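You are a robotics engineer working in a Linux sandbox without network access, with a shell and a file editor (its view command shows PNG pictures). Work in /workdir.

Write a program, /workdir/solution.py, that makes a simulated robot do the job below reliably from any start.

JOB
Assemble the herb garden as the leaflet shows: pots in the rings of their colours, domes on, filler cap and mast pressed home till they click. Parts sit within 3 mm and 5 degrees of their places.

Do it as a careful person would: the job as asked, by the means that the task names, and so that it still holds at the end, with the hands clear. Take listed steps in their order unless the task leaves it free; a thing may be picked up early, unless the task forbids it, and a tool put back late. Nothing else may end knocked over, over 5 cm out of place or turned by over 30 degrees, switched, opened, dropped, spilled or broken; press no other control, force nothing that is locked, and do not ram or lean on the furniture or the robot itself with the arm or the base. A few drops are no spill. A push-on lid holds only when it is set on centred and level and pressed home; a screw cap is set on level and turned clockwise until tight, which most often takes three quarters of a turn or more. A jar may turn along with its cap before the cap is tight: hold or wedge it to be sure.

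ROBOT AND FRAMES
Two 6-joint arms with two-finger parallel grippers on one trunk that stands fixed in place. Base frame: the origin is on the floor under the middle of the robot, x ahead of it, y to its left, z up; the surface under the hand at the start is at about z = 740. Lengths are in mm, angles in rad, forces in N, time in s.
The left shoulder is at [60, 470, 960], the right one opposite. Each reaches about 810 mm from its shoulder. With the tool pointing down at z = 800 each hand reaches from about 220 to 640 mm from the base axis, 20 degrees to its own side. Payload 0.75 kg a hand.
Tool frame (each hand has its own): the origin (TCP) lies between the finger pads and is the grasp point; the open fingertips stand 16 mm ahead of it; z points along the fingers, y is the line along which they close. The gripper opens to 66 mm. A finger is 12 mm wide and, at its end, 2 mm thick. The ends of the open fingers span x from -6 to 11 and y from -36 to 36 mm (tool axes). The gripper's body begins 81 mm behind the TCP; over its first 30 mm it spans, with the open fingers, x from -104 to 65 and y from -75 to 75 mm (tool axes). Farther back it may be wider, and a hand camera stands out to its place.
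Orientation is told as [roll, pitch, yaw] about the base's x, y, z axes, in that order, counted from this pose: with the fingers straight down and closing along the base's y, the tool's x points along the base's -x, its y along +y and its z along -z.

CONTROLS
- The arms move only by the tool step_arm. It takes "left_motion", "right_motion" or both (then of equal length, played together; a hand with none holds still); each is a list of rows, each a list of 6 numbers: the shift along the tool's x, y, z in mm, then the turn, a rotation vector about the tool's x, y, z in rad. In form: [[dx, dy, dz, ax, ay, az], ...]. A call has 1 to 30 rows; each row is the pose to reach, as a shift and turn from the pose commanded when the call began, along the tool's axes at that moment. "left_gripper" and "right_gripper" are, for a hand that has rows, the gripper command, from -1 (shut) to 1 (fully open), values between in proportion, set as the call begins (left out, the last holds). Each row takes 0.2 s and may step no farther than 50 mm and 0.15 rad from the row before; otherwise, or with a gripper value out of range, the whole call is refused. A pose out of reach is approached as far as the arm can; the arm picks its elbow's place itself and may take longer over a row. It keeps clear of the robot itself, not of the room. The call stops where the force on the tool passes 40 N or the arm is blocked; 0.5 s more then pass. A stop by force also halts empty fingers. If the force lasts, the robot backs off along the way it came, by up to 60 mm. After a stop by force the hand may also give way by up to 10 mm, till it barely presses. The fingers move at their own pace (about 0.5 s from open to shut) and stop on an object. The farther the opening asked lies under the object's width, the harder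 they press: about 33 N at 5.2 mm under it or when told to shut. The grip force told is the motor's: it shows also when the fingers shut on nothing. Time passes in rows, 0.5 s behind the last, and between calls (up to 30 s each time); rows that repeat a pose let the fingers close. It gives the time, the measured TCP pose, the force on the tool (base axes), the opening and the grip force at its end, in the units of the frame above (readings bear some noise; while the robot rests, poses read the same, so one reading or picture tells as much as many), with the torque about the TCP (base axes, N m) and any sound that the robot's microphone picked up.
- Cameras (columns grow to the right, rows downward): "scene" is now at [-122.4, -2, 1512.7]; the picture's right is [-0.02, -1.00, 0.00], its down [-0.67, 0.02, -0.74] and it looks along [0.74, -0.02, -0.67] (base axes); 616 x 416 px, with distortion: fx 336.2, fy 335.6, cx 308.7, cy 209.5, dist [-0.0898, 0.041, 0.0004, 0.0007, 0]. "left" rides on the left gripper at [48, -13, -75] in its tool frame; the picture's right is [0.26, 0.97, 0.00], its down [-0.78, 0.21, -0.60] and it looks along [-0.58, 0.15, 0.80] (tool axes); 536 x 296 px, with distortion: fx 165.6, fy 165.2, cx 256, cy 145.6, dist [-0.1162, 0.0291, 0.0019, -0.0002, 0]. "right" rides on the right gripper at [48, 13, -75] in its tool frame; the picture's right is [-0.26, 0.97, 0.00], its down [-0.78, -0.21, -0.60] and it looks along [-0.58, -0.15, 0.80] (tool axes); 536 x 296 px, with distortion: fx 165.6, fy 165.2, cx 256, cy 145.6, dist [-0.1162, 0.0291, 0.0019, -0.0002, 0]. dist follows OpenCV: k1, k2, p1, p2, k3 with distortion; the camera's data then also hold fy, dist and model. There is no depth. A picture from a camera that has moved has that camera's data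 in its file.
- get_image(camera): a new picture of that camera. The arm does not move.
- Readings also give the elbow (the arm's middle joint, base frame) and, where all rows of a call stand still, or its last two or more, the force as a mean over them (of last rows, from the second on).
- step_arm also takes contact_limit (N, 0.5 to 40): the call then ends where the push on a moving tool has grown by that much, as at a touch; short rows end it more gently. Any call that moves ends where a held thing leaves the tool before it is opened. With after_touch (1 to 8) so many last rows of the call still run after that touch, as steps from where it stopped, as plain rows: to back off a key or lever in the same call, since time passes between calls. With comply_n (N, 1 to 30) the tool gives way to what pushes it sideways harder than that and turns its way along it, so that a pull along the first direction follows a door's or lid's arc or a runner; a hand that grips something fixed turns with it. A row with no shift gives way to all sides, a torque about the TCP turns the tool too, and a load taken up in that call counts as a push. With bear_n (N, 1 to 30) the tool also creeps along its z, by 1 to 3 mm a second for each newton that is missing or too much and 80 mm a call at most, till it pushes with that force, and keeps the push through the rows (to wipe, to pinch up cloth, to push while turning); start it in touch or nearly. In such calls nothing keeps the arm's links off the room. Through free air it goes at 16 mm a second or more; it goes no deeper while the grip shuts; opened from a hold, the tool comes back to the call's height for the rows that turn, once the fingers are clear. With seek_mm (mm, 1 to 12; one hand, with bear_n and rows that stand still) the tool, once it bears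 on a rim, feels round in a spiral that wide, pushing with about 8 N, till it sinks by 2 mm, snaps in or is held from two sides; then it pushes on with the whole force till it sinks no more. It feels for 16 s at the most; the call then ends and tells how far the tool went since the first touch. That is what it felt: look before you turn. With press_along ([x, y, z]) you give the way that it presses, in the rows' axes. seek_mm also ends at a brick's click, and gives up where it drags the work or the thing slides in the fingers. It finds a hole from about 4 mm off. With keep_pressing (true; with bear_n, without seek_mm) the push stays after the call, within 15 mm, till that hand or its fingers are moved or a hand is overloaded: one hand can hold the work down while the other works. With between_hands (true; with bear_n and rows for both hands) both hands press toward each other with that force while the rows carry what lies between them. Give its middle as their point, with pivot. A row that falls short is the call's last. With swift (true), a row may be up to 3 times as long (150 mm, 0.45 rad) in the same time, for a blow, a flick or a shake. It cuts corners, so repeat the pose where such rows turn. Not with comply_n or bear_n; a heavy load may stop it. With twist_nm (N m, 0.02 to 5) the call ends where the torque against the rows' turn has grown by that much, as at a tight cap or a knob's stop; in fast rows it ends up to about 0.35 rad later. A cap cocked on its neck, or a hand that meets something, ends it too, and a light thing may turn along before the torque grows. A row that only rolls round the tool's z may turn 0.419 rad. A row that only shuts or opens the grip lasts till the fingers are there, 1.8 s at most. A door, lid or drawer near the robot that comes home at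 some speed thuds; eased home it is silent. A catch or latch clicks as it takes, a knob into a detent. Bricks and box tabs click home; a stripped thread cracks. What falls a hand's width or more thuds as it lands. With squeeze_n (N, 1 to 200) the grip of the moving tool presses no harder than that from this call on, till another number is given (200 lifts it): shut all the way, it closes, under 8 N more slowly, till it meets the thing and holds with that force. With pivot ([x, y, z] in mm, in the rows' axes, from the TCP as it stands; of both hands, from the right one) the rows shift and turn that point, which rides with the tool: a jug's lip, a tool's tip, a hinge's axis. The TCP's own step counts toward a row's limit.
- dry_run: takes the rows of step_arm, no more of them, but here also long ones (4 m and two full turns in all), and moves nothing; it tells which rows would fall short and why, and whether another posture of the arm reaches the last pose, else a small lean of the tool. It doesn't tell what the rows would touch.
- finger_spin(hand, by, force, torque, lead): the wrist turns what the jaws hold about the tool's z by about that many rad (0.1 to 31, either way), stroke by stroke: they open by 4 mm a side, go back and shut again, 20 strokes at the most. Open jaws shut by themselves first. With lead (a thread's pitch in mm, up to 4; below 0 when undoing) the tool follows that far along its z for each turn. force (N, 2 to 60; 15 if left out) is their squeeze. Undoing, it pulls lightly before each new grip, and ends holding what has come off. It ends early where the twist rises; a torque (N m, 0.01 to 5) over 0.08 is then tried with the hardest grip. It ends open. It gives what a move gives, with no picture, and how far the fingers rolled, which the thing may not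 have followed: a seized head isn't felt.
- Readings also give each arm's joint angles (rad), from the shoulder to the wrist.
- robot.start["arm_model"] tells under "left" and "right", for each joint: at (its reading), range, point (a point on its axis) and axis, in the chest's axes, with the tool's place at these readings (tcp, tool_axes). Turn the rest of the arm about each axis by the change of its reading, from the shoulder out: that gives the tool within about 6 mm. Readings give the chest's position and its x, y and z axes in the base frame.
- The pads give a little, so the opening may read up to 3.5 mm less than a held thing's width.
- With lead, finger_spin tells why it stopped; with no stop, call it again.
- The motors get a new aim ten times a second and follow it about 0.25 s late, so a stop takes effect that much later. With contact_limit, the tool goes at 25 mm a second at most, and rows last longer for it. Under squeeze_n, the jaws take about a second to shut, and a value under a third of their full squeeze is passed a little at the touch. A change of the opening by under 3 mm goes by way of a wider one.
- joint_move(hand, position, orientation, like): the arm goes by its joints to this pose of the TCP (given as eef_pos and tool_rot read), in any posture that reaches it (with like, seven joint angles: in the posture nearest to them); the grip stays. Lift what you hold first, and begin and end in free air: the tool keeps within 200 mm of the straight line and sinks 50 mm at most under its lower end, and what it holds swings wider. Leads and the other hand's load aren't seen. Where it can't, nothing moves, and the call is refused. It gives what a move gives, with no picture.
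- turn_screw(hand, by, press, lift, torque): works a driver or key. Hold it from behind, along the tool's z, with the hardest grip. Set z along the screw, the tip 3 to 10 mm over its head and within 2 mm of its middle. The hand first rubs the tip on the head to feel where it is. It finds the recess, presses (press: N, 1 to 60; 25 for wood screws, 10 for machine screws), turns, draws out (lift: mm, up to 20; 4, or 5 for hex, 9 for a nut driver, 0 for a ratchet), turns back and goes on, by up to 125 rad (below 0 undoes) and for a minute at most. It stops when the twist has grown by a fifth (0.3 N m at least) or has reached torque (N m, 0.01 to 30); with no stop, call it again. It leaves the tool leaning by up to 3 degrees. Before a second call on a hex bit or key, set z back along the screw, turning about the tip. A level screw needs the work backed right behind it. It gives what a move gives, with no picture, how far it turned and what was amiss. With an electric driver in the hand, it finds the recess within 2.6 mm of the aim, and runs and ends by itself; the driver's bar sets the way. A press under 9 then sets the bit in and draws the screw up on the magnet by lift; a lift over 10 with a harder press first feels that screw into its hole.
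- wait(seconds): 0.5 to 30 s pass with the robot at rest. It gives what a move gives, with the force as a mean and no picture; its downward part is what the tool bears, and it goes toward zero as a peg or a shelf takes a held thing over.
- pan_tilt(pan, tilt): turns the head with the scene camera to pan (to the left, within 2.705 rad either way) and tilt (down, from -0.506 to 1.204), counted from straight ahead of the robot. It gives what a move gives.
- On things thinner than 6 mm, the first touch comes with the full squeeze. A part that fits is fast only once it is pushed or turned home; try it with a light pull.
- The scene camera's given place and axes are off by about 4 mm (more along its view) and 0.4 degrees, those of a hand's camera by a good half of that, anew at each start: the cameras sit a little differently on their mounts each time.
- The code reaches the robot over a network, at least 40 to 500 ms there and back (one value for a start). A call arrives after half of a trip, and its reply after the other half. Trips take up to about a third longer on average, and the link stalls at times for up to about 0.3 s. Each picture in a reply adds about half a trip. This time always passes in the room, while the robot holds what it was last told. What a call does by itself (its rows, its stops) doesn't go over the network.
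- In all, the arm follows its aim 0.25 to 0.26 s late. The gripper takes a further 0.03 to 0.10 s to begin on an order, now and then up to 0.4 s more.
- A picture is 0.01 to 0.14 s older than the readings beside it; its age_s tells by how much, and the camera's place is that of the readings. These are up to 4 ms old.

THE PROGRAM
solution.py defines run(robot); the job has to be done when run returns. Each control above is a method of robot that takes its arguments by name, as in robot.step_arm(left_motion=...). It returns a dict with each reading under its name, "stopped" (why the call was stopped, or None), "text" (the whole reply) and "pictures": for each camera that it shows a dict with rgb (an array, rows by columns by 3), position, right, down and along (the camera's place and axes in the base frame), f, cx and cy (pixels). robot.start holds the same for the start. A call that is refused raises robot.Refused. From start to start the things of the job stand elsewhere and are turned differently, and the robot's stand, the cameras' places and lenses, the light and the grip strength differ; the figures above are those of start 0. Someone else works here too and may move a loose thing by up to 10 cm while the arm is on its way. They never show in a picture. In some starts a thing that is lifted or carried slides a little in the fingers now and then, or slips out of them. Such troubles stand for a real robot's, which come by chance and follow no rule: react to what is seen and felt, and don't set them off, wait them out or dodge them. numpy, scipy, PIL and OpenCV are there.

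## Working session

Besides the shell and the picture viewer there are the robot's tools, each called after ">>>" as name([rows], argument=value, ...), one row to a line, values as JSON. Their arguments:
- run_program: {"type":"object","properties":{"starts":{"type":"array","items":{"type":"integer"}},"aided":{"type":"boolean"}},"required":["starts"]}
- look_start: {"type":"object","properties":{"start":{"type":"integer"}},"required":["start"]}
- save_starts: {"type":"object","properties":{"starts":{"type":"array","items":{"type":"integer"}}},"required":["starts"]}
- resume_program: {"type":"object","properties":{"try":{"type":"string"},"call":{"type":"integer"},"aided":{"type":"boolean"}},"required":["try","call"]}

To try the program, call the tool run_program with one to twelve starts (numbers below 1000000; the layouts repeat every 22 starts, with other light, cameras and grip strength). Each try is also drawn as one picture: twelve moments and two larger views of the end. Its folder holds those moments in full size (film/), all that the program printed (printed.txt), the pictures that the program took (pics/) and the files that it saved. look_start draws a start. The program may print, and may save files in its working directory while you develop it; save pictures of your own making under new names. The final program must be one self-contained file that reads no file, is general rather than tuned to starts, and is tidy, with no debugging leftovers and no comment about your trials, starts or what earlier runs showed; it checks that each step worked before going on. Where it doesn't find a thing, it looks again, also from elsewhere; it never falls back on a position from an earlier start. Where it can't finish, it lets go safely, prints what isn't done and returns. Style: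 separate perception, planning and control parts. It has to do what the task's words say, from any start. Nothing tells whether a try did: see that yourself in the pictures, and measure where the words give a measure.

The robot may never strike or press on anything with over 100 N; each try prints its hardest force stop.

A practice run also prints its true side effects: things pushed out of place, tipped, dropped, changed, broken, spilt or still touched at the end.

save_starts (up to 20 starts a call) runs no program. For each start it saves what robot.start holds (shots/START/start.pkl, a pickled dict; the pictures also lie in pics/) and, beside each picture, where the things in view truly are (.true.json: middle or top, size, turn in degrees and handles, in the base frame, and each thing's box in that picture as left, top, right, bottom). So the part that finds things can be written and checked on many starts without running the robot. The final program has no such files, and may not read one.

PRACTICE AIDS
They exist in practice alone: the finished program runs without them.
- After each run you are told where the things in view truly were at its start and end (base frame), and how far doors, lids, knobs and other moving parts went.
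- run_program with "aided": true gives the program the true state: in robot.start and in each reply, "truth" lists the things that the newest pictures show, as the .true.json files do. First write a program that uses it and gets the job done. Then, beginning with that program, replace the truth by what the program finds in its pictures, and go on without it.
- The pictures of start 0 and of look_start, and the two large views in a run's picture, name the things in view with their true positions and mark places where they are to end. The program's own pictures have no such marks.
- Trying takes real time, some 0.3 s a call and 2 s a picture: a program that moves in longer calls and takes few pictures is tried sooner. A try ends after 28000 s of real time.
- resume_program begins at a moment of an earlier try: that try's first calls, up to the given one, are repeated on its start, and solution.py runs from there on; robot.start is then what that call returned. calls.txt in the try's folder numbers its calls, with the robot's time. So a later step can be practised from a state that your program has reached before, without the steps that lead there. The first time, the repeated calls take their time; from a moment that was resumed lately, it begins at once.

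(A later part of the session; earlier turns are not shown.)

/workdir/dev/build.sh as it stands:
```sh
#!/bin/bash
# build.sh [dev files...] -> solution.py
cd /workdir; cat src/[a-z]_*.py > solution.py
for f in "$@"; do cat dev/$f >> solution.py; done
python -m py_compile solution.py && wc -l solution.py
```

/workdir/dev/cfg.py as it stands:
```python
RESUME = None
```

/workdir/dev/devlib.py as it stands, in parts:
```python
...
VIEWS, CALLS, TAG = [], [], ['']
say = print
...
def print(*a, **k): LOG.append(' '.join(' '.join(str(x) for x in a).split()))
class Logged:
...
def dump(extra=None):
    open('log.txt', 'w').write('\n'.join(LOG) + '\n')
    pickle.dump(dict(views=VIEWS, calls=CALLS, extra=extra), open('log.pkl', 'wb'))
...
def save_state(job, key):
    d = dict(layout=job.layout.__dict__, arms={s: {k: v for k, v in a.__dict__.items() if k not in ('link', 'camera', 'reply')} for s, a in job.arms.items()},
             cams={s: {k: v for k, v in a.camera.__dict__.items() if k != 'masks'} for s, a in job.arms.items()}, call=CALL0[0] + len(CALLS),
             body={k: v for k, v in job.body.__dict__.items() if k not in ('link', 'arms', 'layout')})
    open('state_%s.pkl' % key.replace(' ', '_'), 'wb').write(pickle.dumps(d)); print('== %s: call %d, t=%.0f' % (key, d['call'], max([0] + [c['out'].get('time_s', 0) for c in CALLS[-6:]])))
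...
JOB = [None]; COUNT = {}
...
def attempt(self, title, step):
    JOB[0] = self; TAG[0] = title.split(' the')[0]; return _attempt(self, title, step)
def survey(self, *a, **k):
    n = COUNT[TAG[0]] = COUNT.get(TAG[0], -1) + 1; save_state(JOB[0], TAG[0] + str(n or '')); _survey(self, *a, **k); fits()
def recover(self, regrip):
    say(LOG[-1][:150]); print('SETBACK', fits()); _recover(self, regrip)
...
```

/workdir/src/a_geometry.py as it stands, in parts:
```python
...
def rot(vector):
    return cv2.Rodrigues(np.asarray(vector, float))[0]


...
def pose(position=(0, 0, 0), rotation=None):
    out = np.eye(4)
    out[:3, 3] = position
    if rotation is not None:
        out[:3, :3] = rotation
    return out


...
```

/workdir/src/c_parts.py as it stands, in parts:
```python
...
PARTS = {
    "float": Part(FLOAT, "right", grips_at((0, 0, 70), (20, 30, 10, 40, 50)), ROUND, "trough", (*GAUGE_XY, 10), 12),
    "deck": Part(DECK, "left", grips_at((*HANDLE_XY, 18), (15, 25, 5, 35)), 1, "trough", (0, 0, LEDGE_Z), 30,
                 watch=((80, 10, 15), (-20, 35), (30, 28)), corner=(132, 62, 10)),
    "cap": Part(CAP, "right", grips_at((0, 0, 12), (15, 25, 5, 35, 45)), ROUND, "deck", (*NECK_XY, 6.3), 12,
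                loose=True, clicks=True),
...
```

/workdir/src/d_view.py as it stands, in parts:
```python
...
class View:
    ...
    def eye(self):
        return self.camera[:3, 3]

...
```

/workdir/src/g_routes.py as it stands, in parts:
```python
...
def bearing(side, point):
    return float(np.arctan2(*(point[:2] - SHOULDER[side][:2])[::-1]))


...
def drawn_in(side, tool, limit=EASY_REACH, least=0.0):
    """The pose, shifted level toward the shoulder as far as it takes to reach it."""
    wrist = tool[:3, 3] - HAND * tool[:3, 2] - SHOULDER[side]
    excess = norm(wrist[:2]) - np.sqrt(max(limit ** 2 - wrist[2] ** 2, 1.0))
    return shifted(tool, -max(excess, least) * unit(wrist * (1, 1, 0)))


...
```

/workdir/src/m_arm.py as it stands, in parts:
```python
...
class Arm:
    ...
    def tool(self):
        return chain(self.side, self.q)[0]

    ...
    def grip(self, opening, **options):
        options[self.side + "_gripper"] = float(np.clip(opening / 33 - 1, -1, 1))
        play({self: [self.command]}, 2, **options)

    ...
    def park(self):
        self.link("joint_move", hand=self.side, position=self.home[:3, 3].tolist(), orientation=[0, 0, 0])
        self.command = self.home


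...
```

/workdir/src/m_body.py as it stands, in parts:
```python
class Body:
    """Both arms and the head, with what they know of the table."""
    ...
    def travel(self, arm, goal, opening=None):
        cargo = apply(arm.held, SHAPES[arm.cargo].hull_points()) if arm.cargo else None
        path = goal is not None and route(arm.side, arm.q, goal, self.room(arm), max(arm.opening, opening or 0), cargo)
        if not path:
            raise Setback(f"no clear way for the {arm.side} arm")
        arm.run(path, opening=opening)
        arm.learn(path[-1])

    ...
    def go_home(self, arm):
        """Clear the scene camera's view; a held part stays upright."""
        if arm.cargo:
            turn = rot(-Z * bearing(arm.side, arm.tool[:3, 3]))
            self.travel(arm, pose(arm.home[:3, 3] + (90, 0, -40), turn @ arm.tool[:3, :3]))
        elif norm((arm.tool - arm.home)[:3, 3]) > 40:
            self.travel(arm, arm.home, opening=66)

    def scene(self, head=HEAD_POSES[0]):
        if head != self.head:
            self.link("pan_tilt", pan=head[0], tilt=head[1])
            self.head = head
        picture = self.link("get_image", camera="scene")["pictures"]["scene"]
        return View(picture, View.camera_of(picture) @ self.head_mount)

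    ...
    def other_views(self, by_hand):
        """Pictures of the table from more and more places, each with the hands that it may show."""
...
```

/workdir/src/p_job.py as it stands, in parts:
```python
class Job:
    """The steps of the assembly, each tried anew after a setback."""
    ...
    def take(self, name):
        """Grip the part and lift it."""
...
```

View /workdir/m.png

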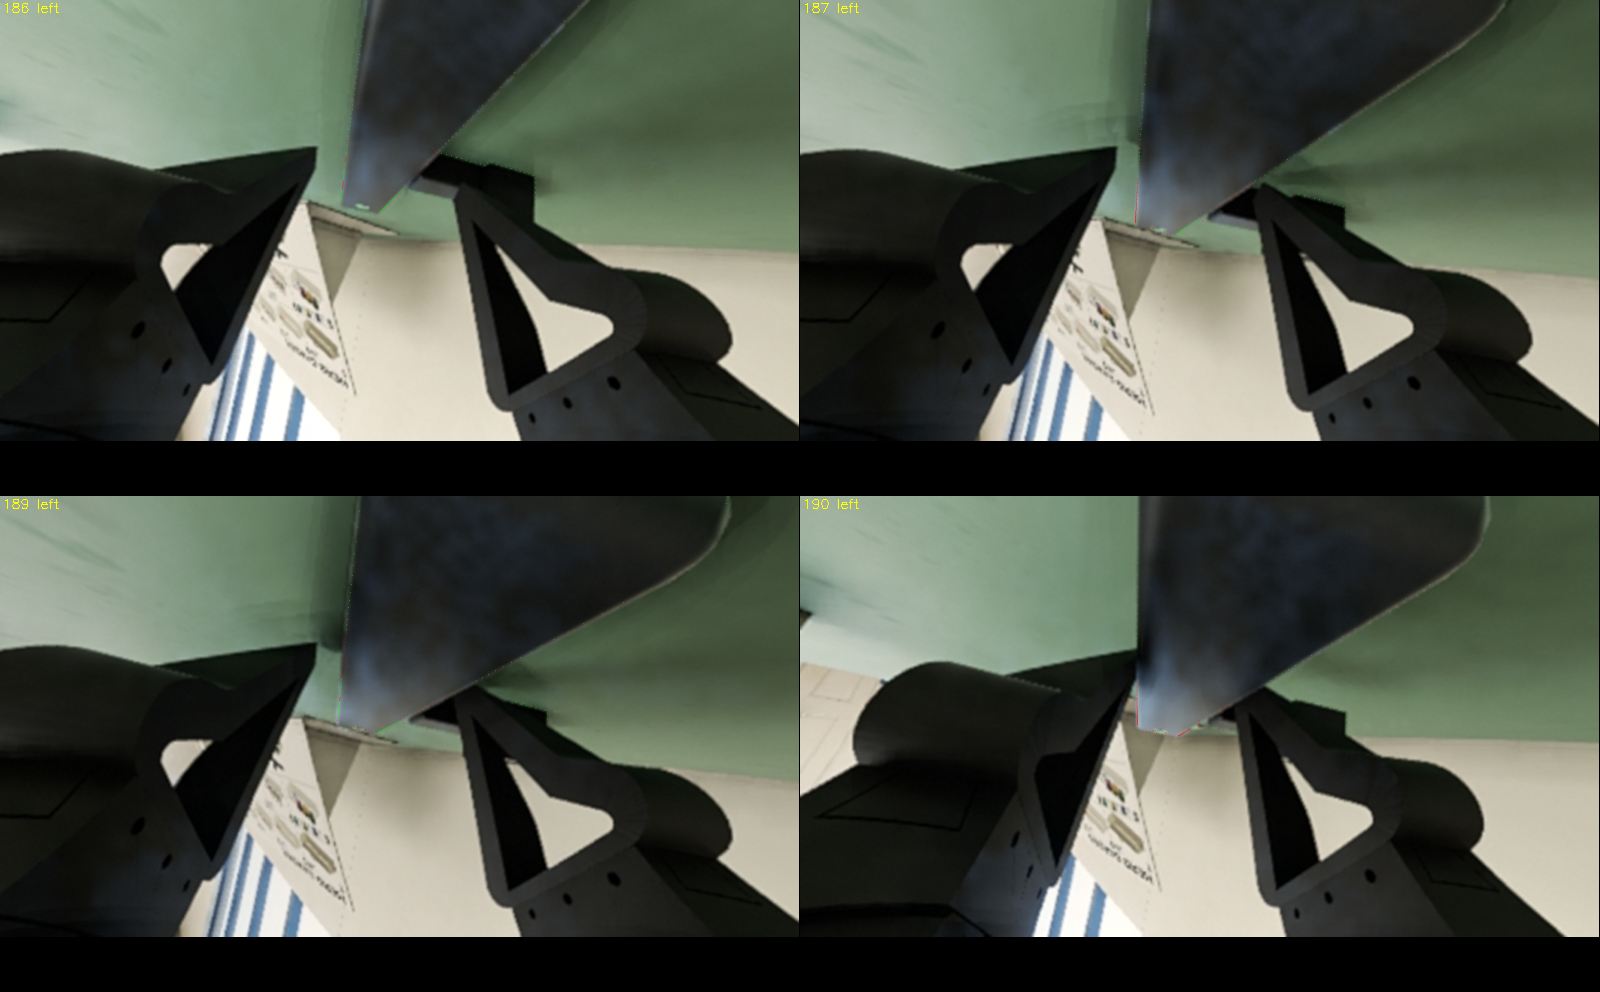

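```bash
cd /workdir/dev && cat > e_drop.py <<'E'
def run(robot):
    robot = Logged(robot); t0 = time.time()
    try:
        job = Job(robot); JOB[0] = job
        for arm in job.arms.values(): arm.park()
        job.attempt('calibration', job.body.calibrate)
        rng = np.random.default_rng(int(robot.start['left_eef_pos'][0] * 10))
        spots = {'float': (330, -100), 'cap': (300, -450), 'green pot': (330, -330), 'green dome': (320, -200), 'yellow dome': (430, -400), 'purple pot': (440, -300), 'mast': (400, -200), 'lamp': (330, 120), 'deck': None}
        for name, spot in spots.items():
            try:
                TAG[0] = name; arm = job.arms[PARTS[name].hand]
                job.body.survey((), False)
                job.take(name)
                p = arm.tool[:3, 3].copy()
                if name in ('mast', 'lamp'): p[:2] = spot
                p[2] += rng.uniform(50, 110)
                b = bearing(arm.side, p)
                goal = pose(p, rot(rng.normal(size=3) * (0.3, 0.3, 0.5)) @ arm.tool[:3, :3])
                try: job.body.travel(arm, drawn_in(arm.side, goal))
                except Setback as s: print(s)
                arm.cargo = None; arm.grip(66); job.body.go_home(arm); job.body.scene()
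                print('dropped', name, [(t['name'], t['centre'], t['tilt']) for t in robot.last_image['truth'] if t['tilt'] > 5])
            except Setback as s:
                print(name, s); job.recover(False)
        TAG[0] = 'end'; save_state(job, 'end')
        for head in Body.HEAD_POSES: job.body.scene(head)
        for v in job.body.other_views(True): pass
    except Exception: print(traceback.format_exc()); say('CRASH', traceback.format_exc()[-200:])
    print('real %.0f s' % (time.time() - t0)); dump()
E
echo "RESUME=None" > cfg.py; ./build.sh devlib.py cfg.py e_drop.py
```

```text
2195 solution.py
```

>>> run_program(starts=[2,4,7,9], aided=true)

```text
start 2: the program ran to its end; ended at 203 s after 104 calls; force stops 0; side effects: none; picture: runs/023_start2/film.png
truly, at the start (base frame, mm): herb trough middle [554.0, -40.0, 776.0], turned -98.0 degrees; float gauge middle [399.0, -166.0, 781.0], turned -75.0 degrees; pot deck middle [471.0, 287.0, 755.0], turned -86.0 degrees; basil pot middle [349.0, -330.0, 777.0], turned -96.0 degrees; seedling dome middle [539.0, -436.0, 761.0], turned -66.0 degrees; thyme pot middle [550.0, -269.0, 777.0], turned -87.0 degrees; seedling dome middle [641.0, -344.0, 761.0], turned -107.0 degrees; sage pot middle [468.0, -301.0, 777.0], turned -97.0 degrees; seedling dome middle [624.0, -476.0, 761.0], turned -109.0 degrees; grow lamp middle [696.0, 271.0, 755.0], turned -59.0 degrees; filler cap middle [424.0, -383.0, 748.0], turned -55.0 degrees; lamp mast middle [635.0, -245.0, 863.0], turned -90.0 degrees; mast holder middle [635.0, -245.0, 760.0], turned -90.0 degrees
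truly, at the end (base frame, mm): herb trough middle [554.0, -40.0, 776.0], turned -98.0 degrees; float gauge middle [402.0, -202.0, 781.0], turned -66.0 degrees; pot deck middle [474.0, 295.0, 755.0], turned -81.0 degrees; basil pot middle [349.0, -330.0, 777.0], turned -96.0 degrees; seedling dome middle [539.0, -436.0, 761.0], turned -66.0 degrees; thyme pot middle [550.0, -269.0, 777.0], turned -87.0 degrees; seedling dome middle [641.0, -344.0, 761.0], turned -107.0 degrees; sage pot middle [468.0, -301.0, 777.0], turned -97.0 degrees; seedling dome middle [624.0, -476.0, 761.0], turned -109.0 degrees; grow lamp middle [696.0, 271.0, 755.0], turned -59.0 degrees; filler cap middle [424.0, -383.0, 748.0], turned -55.0 degrees; lamp mast middle [635.0, -245.0, 863.0], turned -90.0 degrees
cap no way to hold the cap
green pot no way to hold the green pot
green dome no way to hold the green dome
yellow dome no way to hold the yellow dome
purple pot no way to hold the purple pot
mast no way to hold the mast
lamp no way to hold the lamp

start 4: the program ran to its end; ended at 190 s after 98 calls; force stops 0; side effects: none; picture: runs/023_start4/film.png
truly, at the start (base frame, mm): herb trough middle [579.0, -43.0, 776.0], turned -94.0 degrees; float gauge middle [502.0, -224.0, 781.0], turned -84.0 degrees; pot deck middle [455.0, 285.0, 755.0], turned -65.0 degrees; basil pot middle [361.0, -415.0, 777.0], turned -59.0 degrees; seedling dome middle [453.0, -475.0, 761.0], turned -100.0 degrees; thyme pot middle [560.0, -296.0, 777.0], turned -91.0 degrees; seedling dome middle [647.0, -357.0, 761.0], turned -73.0 degrees; sage pot middle [389.0, -241.0, 777.0], turned -109.0 degrees; seedling dome middle [531.0, -421.0, 761.0], turned -90.0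 degrees; grow lamp middle [665.0, 276.0, 755.0], turned -104.0 degrees; filler cap middle [572.0, -358.0, 748.0], turned -92.0 degrees; lamp mast middle [639.0, -246.0, 863.0], turned -91.0 degrees; mast holder middle [639.0, -246.0, 760.0], turned -91.0 degrees
truly, at the end (base frame, mm): herb trough middle [579.0, -43.0, 776.0], turned -94.0 degrees; float gauge middle [564.0, -261.0, 751.0], turned -123.0 degrees; pot deck middle [455.0, 285.0, 755.0], turned -65.0 degrees; basil pot middle [361.0, -415.0, 777.0], turned -59.0 degrees; seedling dome middle [453.0, -475.0, 761.0], turned -100.0 degrees; thyme pot middle [560.0, -296.0, 777.0], turned -91.0 degrees; seedling dome middle [647.0, -357.0, 761.0], turned -73.0 degrees; sage pot middle [389.0, -241.0, 777.0], turned -109.0 degrees; seedling dome middle [531.0, -421.0, 761.0], turned -90.0 degrees; grow lamp middle [665.0, 276.0, 755.0], turned -104.0 degrees; filler cap middle [572.0, -358.0, 748.0], turned -92.0 degrees; lamp mast middle [639.0, -246.0, 863.0], turned -91.0 degrees
cap no way to hold the cap
green pot no way to hold the green pot
green dome no way to hold the green dome
yellow dome no way to hold the yellow dome
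purple pot no way to hold the purple pot
mast no way to hold the mast
lamp no way to hold the lamp
deck no way to hold the deck

start 7: the program ran to its end; ended at 169 s after 87 calls; force stops 0; side effects: none; picture: runs/023_start7/film.png
truly, at the start (base frame, mm): herb trough middle [550.0, -40.0, 776.0], turned -79.0 degrees; float gauge middle [355.0, -167.0, 781.0], turned -88.0 degrees; pot deck middle [394.0, 297.0, 755.0], turned -73.0 degrees; basil pot middle [417.0, -421.0, 777.0], turned -118.0 degrees; seedling dome middle [539.0, -464.0, 761.0], turned -97.0 degrees; thyme pot middle [560.0, -252.0, 777.0], turned -78.0 degrees; seedling dome middle [631.0, -346.0, 761.0], turned -100.0 degrees; sage pot middle [390.0, -276.0, 777.0], turned -94.0 degrees; seedling dome middle [710.0, -454.0, 761.0], turned -86.0 degrees; grow lamp middle [652.0, 341.0, 755.0], turned -108.0 degrees; filler cap middle [473.0, -302.0, 748.0], turned -126.0 degrees; lamp mast middle [651.0, -254.0, 863.0], turned -95.0 degrees; mast holder middle [651.0, -254.0, 760.0], turned -95.0 degrees
truly, at the end (base frame, mm): herb trough middle [550.0, -40.0, 776.0], turned -79.0 degrees; float gauge middle [291.0, -208.0, 751.0], turned -132.0 degrees; pot deck middle [394.0, 297.0, 755.0], turned -73.0 degrees; basil pot middle [417.0, -421.0, 777.0], turned -118.0 degrees; seedling dome middle [539.0, -464.0, 761.0], turned -97.0 degrees; thyme pot middle [560.0, -252.0, 777.0], turned -78.0 degrees; seedling dome middle [631.0, -346.0, 761.0], turned -100.0 degrees; sage pot middle [388.0, -277.0, 777.0], turned -93.0 degrees; seedling dome middle [710.0, -454.0, 761.0], turned -86.0 degrees; grow lamp middle [652.0, 341.0, 755.0], turned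 -108.0 degrees; filler cap middle [480.0, -300.0, 748.0], turned -125.0 degrees; lamp mast middle [463.0, -342.0, 748.0], turned 18.0 degrees
cap no way to hold the cap
green pot no way to hold the green pot
green dome no way to hold the green dome
yellow dome no way to hold the yellow dome
purple pot no way to hold the purple pot
CRASH                      ~~~~~~~~~~~~~~~~^^^^^^
  File "solution.py", line 780, in seat
    return self.where[PARTS[name].base] @ PARTS[name].seat
           ~~~~~~~~~~^^^^^^^^^^^^^^^^^^
KeyError: 'mast'

start 9: the program ran to its end; ended at 218 s after 131 calls; force stops 0; side effects: none; picture: runs/023_start9/film.png
truly, at the start (base frame, mm): herb trough middle [579.0, -30.0, 776.0], turned -101.0 degrees; float gauge middle [467.0, -257.0, 781.0], turned -93.0 degrees; pot deck middle [425.0, 319.0, 755.0], turned -71.0 degrees; basil pot middle [457.0, -423.0, 777.0], turned -68.0 degrees; seedling dome middle [552.0, -457.0, 761.0], turned -123.0 degrees; thyme pot middle [579.0, -234.0, 777.0], turned -82.0 degrees; seedling dome middle [668.0, -351.0, 761.0], turned -62.0 degrees; sage pot middle [390.0, -330.0, 777.0], turned -60.0 degrees; seedling dome middle [654.0, -423.0, 761.0], turned -86.0 degrees; grow lamp middle [645.0, 270.0, 755.0], turned -91.0 degrees; filler cap middle [500.0, -346.0, 748.0], turned -86.0 degrees; lamp mast middle [666.0, -263.0, 863.0], turned -83.0 degrees; mast holder middle [666.0, -263.0, 760.0], turned -83.0 degrees
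truly, at the end (base frame, mm): herb trough middle [579.0, -30.0, 776.0], turned -101.0 degrees; float gauge middle [552.0, -338.0, 751.0], turned -139.0 degrees; pot deck middle [425.0, 319.0, 755.0], turned -71.0 degrees; basil pot middle [457.0, -423.0, 777.0], turned -68.0 degrees; seedling dome middle [552.0, -457.0, 761.0], turned -123.0 degrees; thyme pot middle [579.0, -234.0, 777.0], turned -82.0 degrees; seedling dome middle [668.0, -351.0, 761.0], turned -62.0 degrees; sage pot middle [390.0, -330.0, 777.0], turned -60.0 degrees; seedling dome middle [654.0, -423.0, 761.0], turned -86.0 degrees; grow lamp middle [645.0, 270.0, 755.0], turned -91.0 degrees; filler cap middle [500.0, -346.0, 748.0], turned -86.0 degrees; lamp mast middle [666.0, -263.0, 863.0], turned -83.0 degrees
cap no way to hold the cap
green pot no way to hold the green pot
green dome no way to hold the green dome
yellow dome no way to hold the yellow dome
purple pot no way to hold the purple pot
mast no way to hold the mast
lamp no way to hold the lamp
deck no way to hold the deck
```

```bash
cd /workdir/dev && python - <<'E'
s=open('e_drop.py').read()
s="best_turn = lambda *a: (0, np.eye(4))\nLayout.seat = lambda self, name: np.eye(4)\n"+s
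s=s.replace("'green dome': (320, -200), 'yellow dome': (430, -400), 'purple pot': (440, -300), 'mast'","'green dome': (320, -200), 'yellow dome': (430, -400), 'purple pot': (440, -300), 'purple dome': 0, 'mast'").replace("'mast': (400, -200), 'lamp': (330, 120)","'mast': (330, -110), 'lamp': (330, 90)").replace("job.body.survey((), False)","job.body.other_views = lambda h: iter(()); job.body.survey((), False); del job.body.other_views")
open('e_drop.py','w').write(s)
E
./build.sh devlib.py cfg.py e_drop.py
```

```text
2197 solution.py
```

>>> run_program(starts=[1,5,10,11], aided=true)

```text
start 1: the program ran to its end; ended at 80 s after 27 calls; force stops 0; side effects: none; picture: runs/024_start1/film.png
truly, at the start (base frame, mm): herb trough middle [578.0, -9.0, 776.0], turned -82.0 degrees; float gauge middle [429.0, -175.0, 781.0], turned -70.0 degrees; pot deck middle [418.0, 308.0, 755.0], turned -95.0 degrees; basil pot middle [369.0, -361.0, 777.0], turned -88.0 degrees; seedling dome middle [455.0, -408.0, 761.0], turned -126.0 degrees; thyme pot middle [561.0, -229.0, 777.0], turned -110.0 degrees; seedling dome middle [692.0, -324.0, 761.0], turned -63.0 degrees; sage pot middle [477.0, -304.0, 777.0], turned -96.0 degrees; seedling dome middle [548.0, -461.0, 761.0], turned -74.0 degrees; grow lamp middle [574.0, 283.0, 755.0], turned -84.0 degrees; filler cap middle [608.0, -333.0, 748.0], turned -74.0 degrees; lamp mast middle [672.0, -215.0, 863.0], turned -88.0 degrees; mast holder middle [672.0, -215.0, 760.0], turned -88.0 degrees
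truly, at the end (base frame, mm): herb trough middle [578.0, -9.0, 776.0], turned -82.0 degrees; float gauge middle [429.0, -175.0, 781.0], turned -70.0 degrees; pot deck middle [418.0, 308.0, 755.0], turned -95.0 degrees; basil pot middle [369.0, -361.0, 777.0], turned -88.0 degrees; seedling dome middle [455.0, -408.0, 761.0], turned -126.0 degrees; thyme pot middle [561.0, -229.0, 777.0], turned -110.0 degrees; seedling dome middle [692.0, -324.0, 761.0], turned -63.0 degrees; sage pot middle [477.0, -304.0, 777.0], turned -96.0 degrees; seedling dome middle [548.0, -461.0, 761.0], turned -74.0 degrees; grow lamp middle [574.0, 283.0, 755.0], turned -84.0 degrees; filler cap middle [608.0, -333.0, 748.0], turned -74.0 degrees; lamp mast middle [672.0, -215.0, 863.0], turned -88.0 degrees
CRASH ax([0] + [c['out'].get('time_s', 0) for c in CALLS[-6:]])))
                                                             ~~~~~~~~~~~~^^^
AttributeError: Can't get local object 'run.<locals>.<lambda>'

start 5: the program ran to its end; ended at 78 s after 27 calls; force stops 0; side effects: none; picture: runs/024_start5/film.png
truly, at the start (base frame, mm): herb trough middle [530.0, -39.0, 776.0], turned -80.0 degrees; float gauge middle [360.0, -109.0, 781.0], turned -99.0 degrees; pot deck middle [492.0, 305.0, 755.0], turned -99.0 degrees; basil pot middle [348.0, -302.0, 777.0], turned -55.0 degrees; seedling dome middle [474.0, -476.0, 761.0], turned -77.0 degrees; thyme pot middle [544.0, -243.0, 777.0], turned -75.0 degrees; seedling dome middle [611.0, -352.0, 761.0], turned -78.0 degrees; sage pot middle [339.0, -210.0, 777.0], turned -106.0 degrees; seedling dome middle [640.0, -457.0, 761.0], turned -75.0 degrees; grow lamp middle [711.0, 262.0, 755.0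], turned -111.0 degrees; filler cap middle [454.0, -379.0, 748.0], turned -55.0 degrees; lamp mast middle [648.0, -251.0, 863.0], turned -95.0 degrees; mast holder middle [648.0, -251.0, 760.0], turned -95.0 degrees
truly, at the end (base frame, mm): herb trough middle [530.0, -39.0, 776.0], turned -80.0 degrees; float gauge middle [360.0, -109.0, 781.0], turned -99.0 degrees; pot deck middle [492.0, 305.0, 755.0], turned -99.0 degrees; basil pot middle [348.0, -302.0, 777.0], turned -55.0 degrees; seedling dome middle [474.0, -476.0, 761.0], turned -77.0 degrees; thyme pot middle [544.0, -243.0, 777.0], turned -75.0 degrees; seedling dome middle [611.0, -352.0, 761.0], turned -78.0 degrees; sage pot middle [339.0, -210.0, 777.0], turned -106.0 degrees; seedling dome middle [640.0, -457.0, 761.0], turned -75.0 degrees; grow lamp middle [711.0, 262.0, 755.0], turned -111.0 degrees; filler cap middle [454.0, -379.0, 748.0], turned -55.0 degrees; lamp mast middle [648.0, -251.0, 863.0], turned -95.0 degrees
CRASH ax([0] + [c['out'].get('time_s', 0) for c in CALLS[-6:]])))
                                                             ~~~~~~~~~~~~^^^
AttributeError: Can't get local object 'run.<locals>.<lambda>'

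start 10: the program ran to its end; ended at 79 s after 27 calls; force stops 0; side effects: none; picture: runs/024_start10/film.png
truly, at the start (base frame, mm): herb trough middle [590.0, -9.0, 776.0], turned -100.0 degrees; float gauge middle [354.0, -183.0, 781.0], turned -127.0 degrees; pot deck middle [477.0, 318.0, 755.0], turned -89.0 degrees; basil pot middle [406.0, -414.0, 777.0], turned -70.0 degrees; seedling dome middle [547.0, -450.0, 761.0], turned -116.0 degrees; thyme pot middle [552.0, -273.0, 777.0], turned -72.0 degrees; seedling dome middle [635.0, -325.0, 761.0], turned -98.0 degrees; sage pot middle [462.0, -327.0, 777.0], turned -96.0 degrees; seedling dome middle [730.0, -373.0, 761.0], turned -95.0 degrees; grow lamp middle [645.0, 340.0, 755.0], turned -88.0 degrees; filler cap middle [527.0, -360.0, 748.0], turned -91.0 degrees; lamp mast middle [663.0, -224.0, 863.0], turned -110.0 degrees; mast holder middle [663.0, -224.0, 760.0], turned -110.0 degrees
truly, at the end (base frame, mm): herb trough middle [590.0, -9.0, 776.0], turned -100.0 degrees; float gauge middle [354.0, -183.0, 781.0], turned -127.0 degrees; pot deck middle [477.0, 318.0, 755.0], turned -89.0 degrees; basil pot middle [406.0, -414.0, 777.0], turned -70.0 degrees; seedling dome middle [547.0, -450.0, 761.0], turned -116.0 degrees; thyme pot middle [552.0, -273.0, 777.0], turned -72.0 degrees; seedling dome middle [635.0, -325.0, 761.0], turned -98.0 degrees; sage pot middle [462.0, -327.0, 777.0], turned -96.0 degrees; seedling dome middle [730.0, -373.0, 761.0], turned -95.0 degrees; grow lamp middle [645.0, 340.0, 755.0], turned -88.0 degrees; filler cap middle [527.0, -360.0, 748.0], turned -91.0 degrees; lamp mast middle [663.0, -224.0, 863.0], turned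 -110.0 degrees
CRASH ax([0] + [c['out'].get('time_s', 0) for c in CALLS[-6:]])))
                                                             ~~~~~~~~~~~~^^^
AttributeError: Can't get local object 'run.<locals>.<lambda>'

start 11: the program ran to its end; ended at 78 s after 27 calls; force stops 0; side effects: none; picture: runs/024_start11/film.png
truly, at the start (base frame, mm): herb trough middle [586.0, -11.0, 776.0], turned -76.0 degrees; float gauge middle [382.0, -119.0, 781.0], turned -85.0 degrees; pot deck middle [429.0, 320.0, 755.0], turned -101.0 degrees; basil pot middle [373.0, -304.0, 777.0], turned -114.0 degrees; seedling dome middle [445.0, -407.0, 761.0], turned -79.0 degrees; thyme pot middle [552.0, -246.0, 777.0], turned -93.0 degrees; seedling dome middle [724.0, -363.0, 761.0], turned -69.0 degrees; sage pot middle [460.0, -334.0, 777.0], turned -89.0 degrees; seedling dome middle [649.0, -469.0, 761.0], turned -64.0 degrees; grow lamp middle [646.0, 287.0, 755.0], turned -84.0 degrees; filler cap middle [569.0, -392.0, 748.0], turned -110.0 degrees; lamp mast middle [651.0, -236.0, 863.0], turned -101.0 degrees; mast holder middle [651.0, -236.0, 760.0], turned -101.0 degrees
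truly, at the end (base frame, mm): herb trough middle [586.0, -11.0, 776.0], turned -76.0 degrees; float gauge middle [382.0, -119.0, 781.0], turned -85.0 degrees; pot deck middle [429.0, 320.0, 755.0], turned -101.0 degrees; basil pot middle [373.0, -304.0, 777.0], turned -114.0 degrees; seedling dome middle [445.0, -407.0, 761.0], turned -79.0 degrees; thyme pot middle [552.0, -246.0, 777.0], turned -93.0 degrees; seedling dome middle [724.0, -363.0, 761.0], turned -69.0 degrees; sage pot middle [460.0, -334.0, 777.0], turned -89.0 degrees; seedling dome middle [649.0, -469.0, 761.0], turned -64.0 degrees; grow lamp middle [646.0, 287.0, 755.0], turned -84.0 degrees; filler cap middle [569.0, -392.0, 748.0], turned -110.0 degrees; lamp mast middle [651.0, -236.0, 863.0], turned -101.0 degrees
CRASH ax([0] + [c['out'].get('time_s', 0) for c in CALLS[-6:]])))
                                                             ~~~~~~~~~~~~^^^
AttributeError: Can't get local object 'run.<locals>.<lambda>'
```

```bash
cd /workdir/dev && python - <<'E'
s=open('e_drop.py').read()
s=s.replace("                job.body.other_views = lambda h: iter(()); job.body.survey((), False); del job.body.other_views\n","")
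s=s.replace("                job.take(name)\n","                job.take(name)\n")
open('e_drop.py','w').write(s); print(s)
E
./build.sh devlib.py cfg.py e_drop.py
```

```text
best_turn = lambda *a: (0, np.eye(4))
Layout.seat = lambda self, name: np.eye(4)
def run(robot):
    robot = Logged(robot); t0 = time.time()
    try:
        job = Job(robot); JOB[0] = job
        for arm in job.arms.values(): arm.park()
        job.attempt('calibration', job.body.calibrate)
        rng = np.random.default_rng(int(robot.start['left_eef_pos'][0] * 10))
        spots = {'float': (330, -100), 'cap': (300, -450), 'green pot': (330, -330), 'green dome': (320, -200), 'yellow dome': (430, -400), 'purple pot': (440, -300), 'purple dome': 0, 'mast': (330, -110), 'lamp': (330, 90), 'deck': None}
        for name, spot in spots.items():
            try:
                TAG[0] = name; arm = job.arms[PARTS[name].hand]
                job.take(name)
                p = arm.tool[:3, 3].copy()
                if name in ('mast', 'lamp'): p[:2] = spot
                p[2] += rng.uniform(50, 110)
                b = bearing(arm.side, p)
                goal = pose(p, rot(rng.normal(size=3) * (0.3, 0.3, 0.5)) @ arm.tool[:3, :3])
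                try: job.body.travel(arm, drawn_in(arm.side, goal))
                except Setback as s: print(s)
                arm.cargo = None; arm.grip(66); job.body.go_home(arm); job.body.scene()
                print('dropped', name, [(t['name'], t['centre'], t['tilt']) for t in robot.last_image['truth'] if t['tilt'] > 5])
            except Setback as s:
                print(name, s); job.recover(False)
        TAG[0] = 'end'; save_state(job, 'end')
        for head in Body.HEAD_POSES: job.body.scene(head)
        for v in job.body.other_views(True): pass
    except Exception: print(traceback.format_exc()); say('CRASH', traceback.format_exc()[-200:])
    print('real %.0f s' % (time.time() - t0)); dump()

2196 solution.py
```

>>> run_program(starts=[1,5,10,11], aided=true)

```text
start 1: the program ran to its end; ended at 352 s after 181 calls; force stops 0; side effects: none; picture: runs/025_start1/film.png
truly, at the start (base frame, mm): herb trough middle [578.0, -9.0, 776.0], turned -82.0 degrees; float gauge middle [429.0, -175.0, 781.0], turned -70.0 degrees; pot deck middle [418.0, 308.0, 755.0], turned -95.0 degrees; basil pot middle [369.0, -361.0, 777.0], turned -88.0 degrees; seedling dome middle [455.0, -408.0, 761.0], turned -126.0 degrees; thyme pot middle [561.0, -229.0, 777.0], turned -110.0 degrees; seedling dome middle [692.0, -324.0, 761.0], turned -63.0 degrees; sage pot middle [477.0, -304.0, 777.0], turned -96.0 degrees; seedling dome middle [548.0, -461.0, 761.0], turned -74.0 degrees; grow lamp middle [574.0, 283.0, 755.0], turned -84.0 degrees; filler cap middle [608.0, -333.0, 748.0], turned -74.0 degrees; lamp mast middle [672.0, -215.0, 863.0], turned -88.0 degrees; mast holder middle [672.0, -215.0, 760.0], turned -88.0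 degrees
truly, at the end (base frame, mm): herb trough middle [578.0, -9.0, 776.0], turned -82.0 degrees; float gauge middle [444.0, -164.0, 751.0], turned -47.0 degrees; pot deck middle [418.0, 308.0, 755.0], turned -95.0 degrees; basil pot middle [470.0, -394.0, 766.0], turned 73.0 degrees; seedling dome middle [458.0, -439.0, 761.0], turned -138.0 degrees; thyme pot middle [561.0, -229.0, 777.0], turned -110.0 degrees; seedling dome middle [681.0, -295.0, 761.0], turned -77.0 degrees; sage pot middle [400.0, -268.0, 766.0], turned -103.0 degrees; seedling dome middle [655.0, -486.0, 761.0], turned -127.0 degrees; grow lamp middle [329.0, 80.0, 755.0], turned -48.0 degrees; filler cap middle [545.0, -315.0, 757.0], turned 23.0 degrees; lamp mast middle [292.0, -145.0, 748.0], turned -50.0 degrees
yellow dome the yellow dome is not where it was

start 5: the program ran to its end; ended at 349 s after 185 calls; force stops 0; side effects: hg dome0 on the floor; picture: runs/025_start5/film.png
truly, at the start (base frame, mm): herb trough middle [530.0, -39.0, 776.0], turned -80.0 degrees; float gauge middle [360.0, -109.0, 781.0], turned -99.0 degrees; pot deck middle [492.0, 305.0, 755.0], turned -99.0 degrees; basil pot middle [348.0, -302.0, 777.0], turned -55.0 degrees; seedling dome middle [474.0, -476.0, 761.0], turned -77.0 degrees; thyme pot middle [544.0, -243.0, 777.0], turned -75.0 degrees; seedling dome middle [611.0, -352.0, 761.0], turned -78.0 degrees; sage pot middle [339.0, -210.0, 777.0], turned -106.0 degrees; seedling dome middle [640.0, -457.0, 761.0], turned -75.0 degrees; grow lamp middle [711.0, 262.0, 755.0], turned -111.0 degrees; filler cap middle [454.0, -379.0, 748.0], turned -55.0 degrees; lamp mast middle [648.0, -251.0, 863.0],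 turned -95.0 degrees; mast holder middle [648.0, -251.0, 760.0], turned -95.0 degrees
truly, at the end (base frame, mm): herb trough middle [530.0, -39.0, 776.0], turned -80.0 degrees; float gauge middle [178.0, -46.0, 751.0], turned -156.0 degrees; pot deck middle [497.0, 310.0, 755.0], turned -113.0 degrees; basil pot middle [380.0, -316.0, 766.0], turned -99.0 degrees; seedling dome middle [977.0, -1332.0, 23.0], turned 4.0 degrees; thyme pot middle [544.0, -241.0, 777.0], turned -75.0 degrees; seedling dome middle [616.0, -404.0, 761.0], turned -82.0 degrees; sage pot middle [247.0, -178.0, 766.0], turned -107.0 degrees; seedling dome middle [699.0, -497.0, 761.0], turned -76.0 degrees; grow lamp middle [314.0, 81.0, 755.0], turned -105.0 degrees; filler cap middle [560.0, -298.0, 748.0], turned -131.0 degrees; lamp mast middle [365.0, 24.0, 748.0], turned 161.0 degrees
purple dome the purple dome is not where it was

start 10: the program ran to its end; ended at 350 s after 182 calls; force stops 0; side effects: hg dome2 on the floor; picture: runs/025_start10/film.png
truly, at the start (base frame, mm): herb trough middle [590.0, -9.0, 776.0], turned -100.0 degrees; float gauge middle [354.0, -183.0, 781.0], turned -127.0 degrees; pot deck middle [477.0, 318.0, 755.0], turned -89.0 degrees; basil pot middle [406.0, -414.0, 777.0], turned -70.0 degrees; seedling dome middle [547.0, -450.0, 761.0], turned -116.0 degrees; thyme pot middle [552.0, -273.0, 777.0], turned -72.0 degrees; seedling dome middle [635.0, -325.0, 761.0], turned -98.0 degrees; sage pot middle [462.0, -327.0, 777.0], turned -96.0 degrees; seedling dome middle [730.0, -373.0, 761.0], turned -95.0 degrees; grow lamp middle [645.0, 340.0, 755.0], turned -88.0 degrees; filler cap middle [527.0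, -360.0, 748.0], turned -91.0 degrees; lamp mast middle [663.0, -224.0, 863.0], turned -110.0 degrees; mast holder middle [663.0, -224.0, 760.0], turned -110.0 degrees
truly, at the end (base frame, mm): herb trough middle [590.0, -9.0, 776.0], turned -100.0 degrees; float gauge middle [282.0, -249.0, 755.0], turned -47.0 degrees; pot deck middle [473.0, 320.0, 755.0], turned -112.0 degrees; basil pot middle [386.0, -379.0, 766.0], turned 11.0 degrees; seedling dome middle [547.0, -425.0, 761.0], turned -165.0 degrees; thyme pot middle [550.0, -273.0, 777.0], turned -73.0 degrees; seedling dome middle [603.0, -273.0, 761.0], turned -150.0 degrees; sage pot middle [542.0, -347.0, 766.0], turned -93.0 degrees; grow lamp middle [339.0, 94.0, 755.0], turned -109.0 degrees; filler cap middle [605.0, -360.0, 748.0], turned -33.0 degrees; lamp mast middle [259.0, -44.0, 748.0], turned 27.0 degrees

start 11: the program ran to its end; ended at 346 s after 185 calls; force stops 0; side effects: none; picture: runs/025_start11/film.png
truly, at the start (base frame, mm): herb trough middle [586.0, -11.0, 776.0], turned -76.0 degrees; float gauge middle [382.0, -119.0, 781.0], turned -85.0 degrees; pot deck middle [429.0, 320.0, 755.0], turned -101.0 degrees; basil pot middle [373.0, -304.0, 777.0], turned -114.0 degrees; seedling dome middle [445.0, -407.0, 761.0], turned -79.0 degrees; thyme pot middle [552.0, -246.0, 777.0], turned -93.0 degrees; seedling dome middle [724.0, -363.0, 761.0], turned -69.0 degrees; sage pot middle [460.0, -334.0, 777.0], turned -89.0 degrees; seedling dome middle [649.0, -469.0, 761.0], turned -64.0 degrees; grow lamp middle [646.0, 287.0, 755.0], turned -84.0 degrees; filler cap middle [569.0, -392.0, 748.0], turned -110.0 degrees; lamp mast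 middle [651.0, -236.0, 863.0], turned -101.0 degrees; mast holder middle [651.0, -236.0, 760.0], turned -101.0 degrees
truly, at the end (base frame, mm): herb trough middle [586.0, -11.0, 776.0], turned -76.0 degrees; float gauge middle [380.0, -83.0, 781.0], turned -80.0 degrees; pot deck middle [426.0, 319.0, 755.0], turned -97.0 degrees; basil pot middle [256.0, -313.0, 766.0], turned 119.0 degrees; seedling dome middle [344.0, -580.0, 764.0], turned -99.0 degrees; thyme pot middle [552.0, -246.0, 777.0], turned -93.0 degrees; seedling dome middle [755.0, -397.0, 761.0], turned -66.0 degrees; sage pot middle [485.0, -268.0, 766.0], turned -39.0 degrees; seedling dome middle [511.0, -509.0, 761.0], turned -63.0 degrees; grow lamp middle [651.0, 340.0, 755.0], turned -87.0 degrees; filler cap middle [507.0, -393.0, 748.0], turned 119.0 degrees; lamp mast middle [295.0, -77.0, 748.0], turned -139.0 degrees
lamp the lamp is not where it was
```

```bash
cd /workdir; ls; wc -l src/*; ls dev; ls runs | tail -30
```

```text
__pycache__
c.png
dev
m.png
m2.png
mont.py
pics
runs
shots
solution.py
src
start0
  150 src/a_geometry.py
  120 src/b_shape.py
  258 src/c_parts.py
  198 src/d_view.py
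   37 src/e_handcam.py
   85 src/e_layout.py
  130 src/e_survey.py
   63 src/f_kinematics.py
  152 src/g_routes.py
   51 src/h_calibration.py
  117 src/i_choices.py
  167 src/m_arm.py
  122 src/m_body.py
  145 src/n_fitting.py
  241 src/p_job.py
    4 src/z_run.py
 2040 total
base.py
bench1.py
build.sh
cal.pkl
cal1.py
cal2.py
cal3.py
calls.py
cfg.py
devlib.py
e1.py
e2.py
e3.py
e4.py
e5.py
e6.py
e7.py
e_drop.py
ed1.py
ed2.py
ed2b.py
ed3.py
ed4.py
ed5.py
ed6.py
ed7.py
ed8.py
ed9.py
explib.py
finger.py
finger2.py
geo1.py
geo10.py
geo11.py
geo2.py
geo3.py
geo4.py
geo5.py
geo6.py
geo7.py
geo8.py
geo9.py
jd.py
k1.py
kinfit.py
lag.py
lg.sh
m1.py
plan1.py
plot.py
q1.py
q10.py
q11.py
q12.py
q13.py
q14.py
q15.py
q16.py
q17.py
q18.py
q19.py
q2.py
q20.py
q21.py
q22.py
q23.py
q24.py
q3.py
q4.py
q5.py
q6.py
q7.py
q8.py
q9.py
r1.py
r2.py
res.sh
s1.py
s2.py
s3.py
s3.txt
s3sum.py
s4.py
s5.py
s6.py
s7.py
s8.py
scenes.pkl
shapefit.py
slides.py
sub.py
summ.py
t1.py
t2.py
t3.py
t4.py
vf.py
vp.py
w1.py
019_start9
020_start12
020_start3
020_start6
020_start8
021_start6
022_start100
022_start101
022_start102
022_start103
022_start104
022_start105
022_start106
022_start107
022_start108
022_start109
022_start110
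022_start111
023_start2
023_start4
023_start7
023_start9
024_start1
024_start10
024_start11
024_start5
025_start1
025_start10
025_start11
025_start5
```

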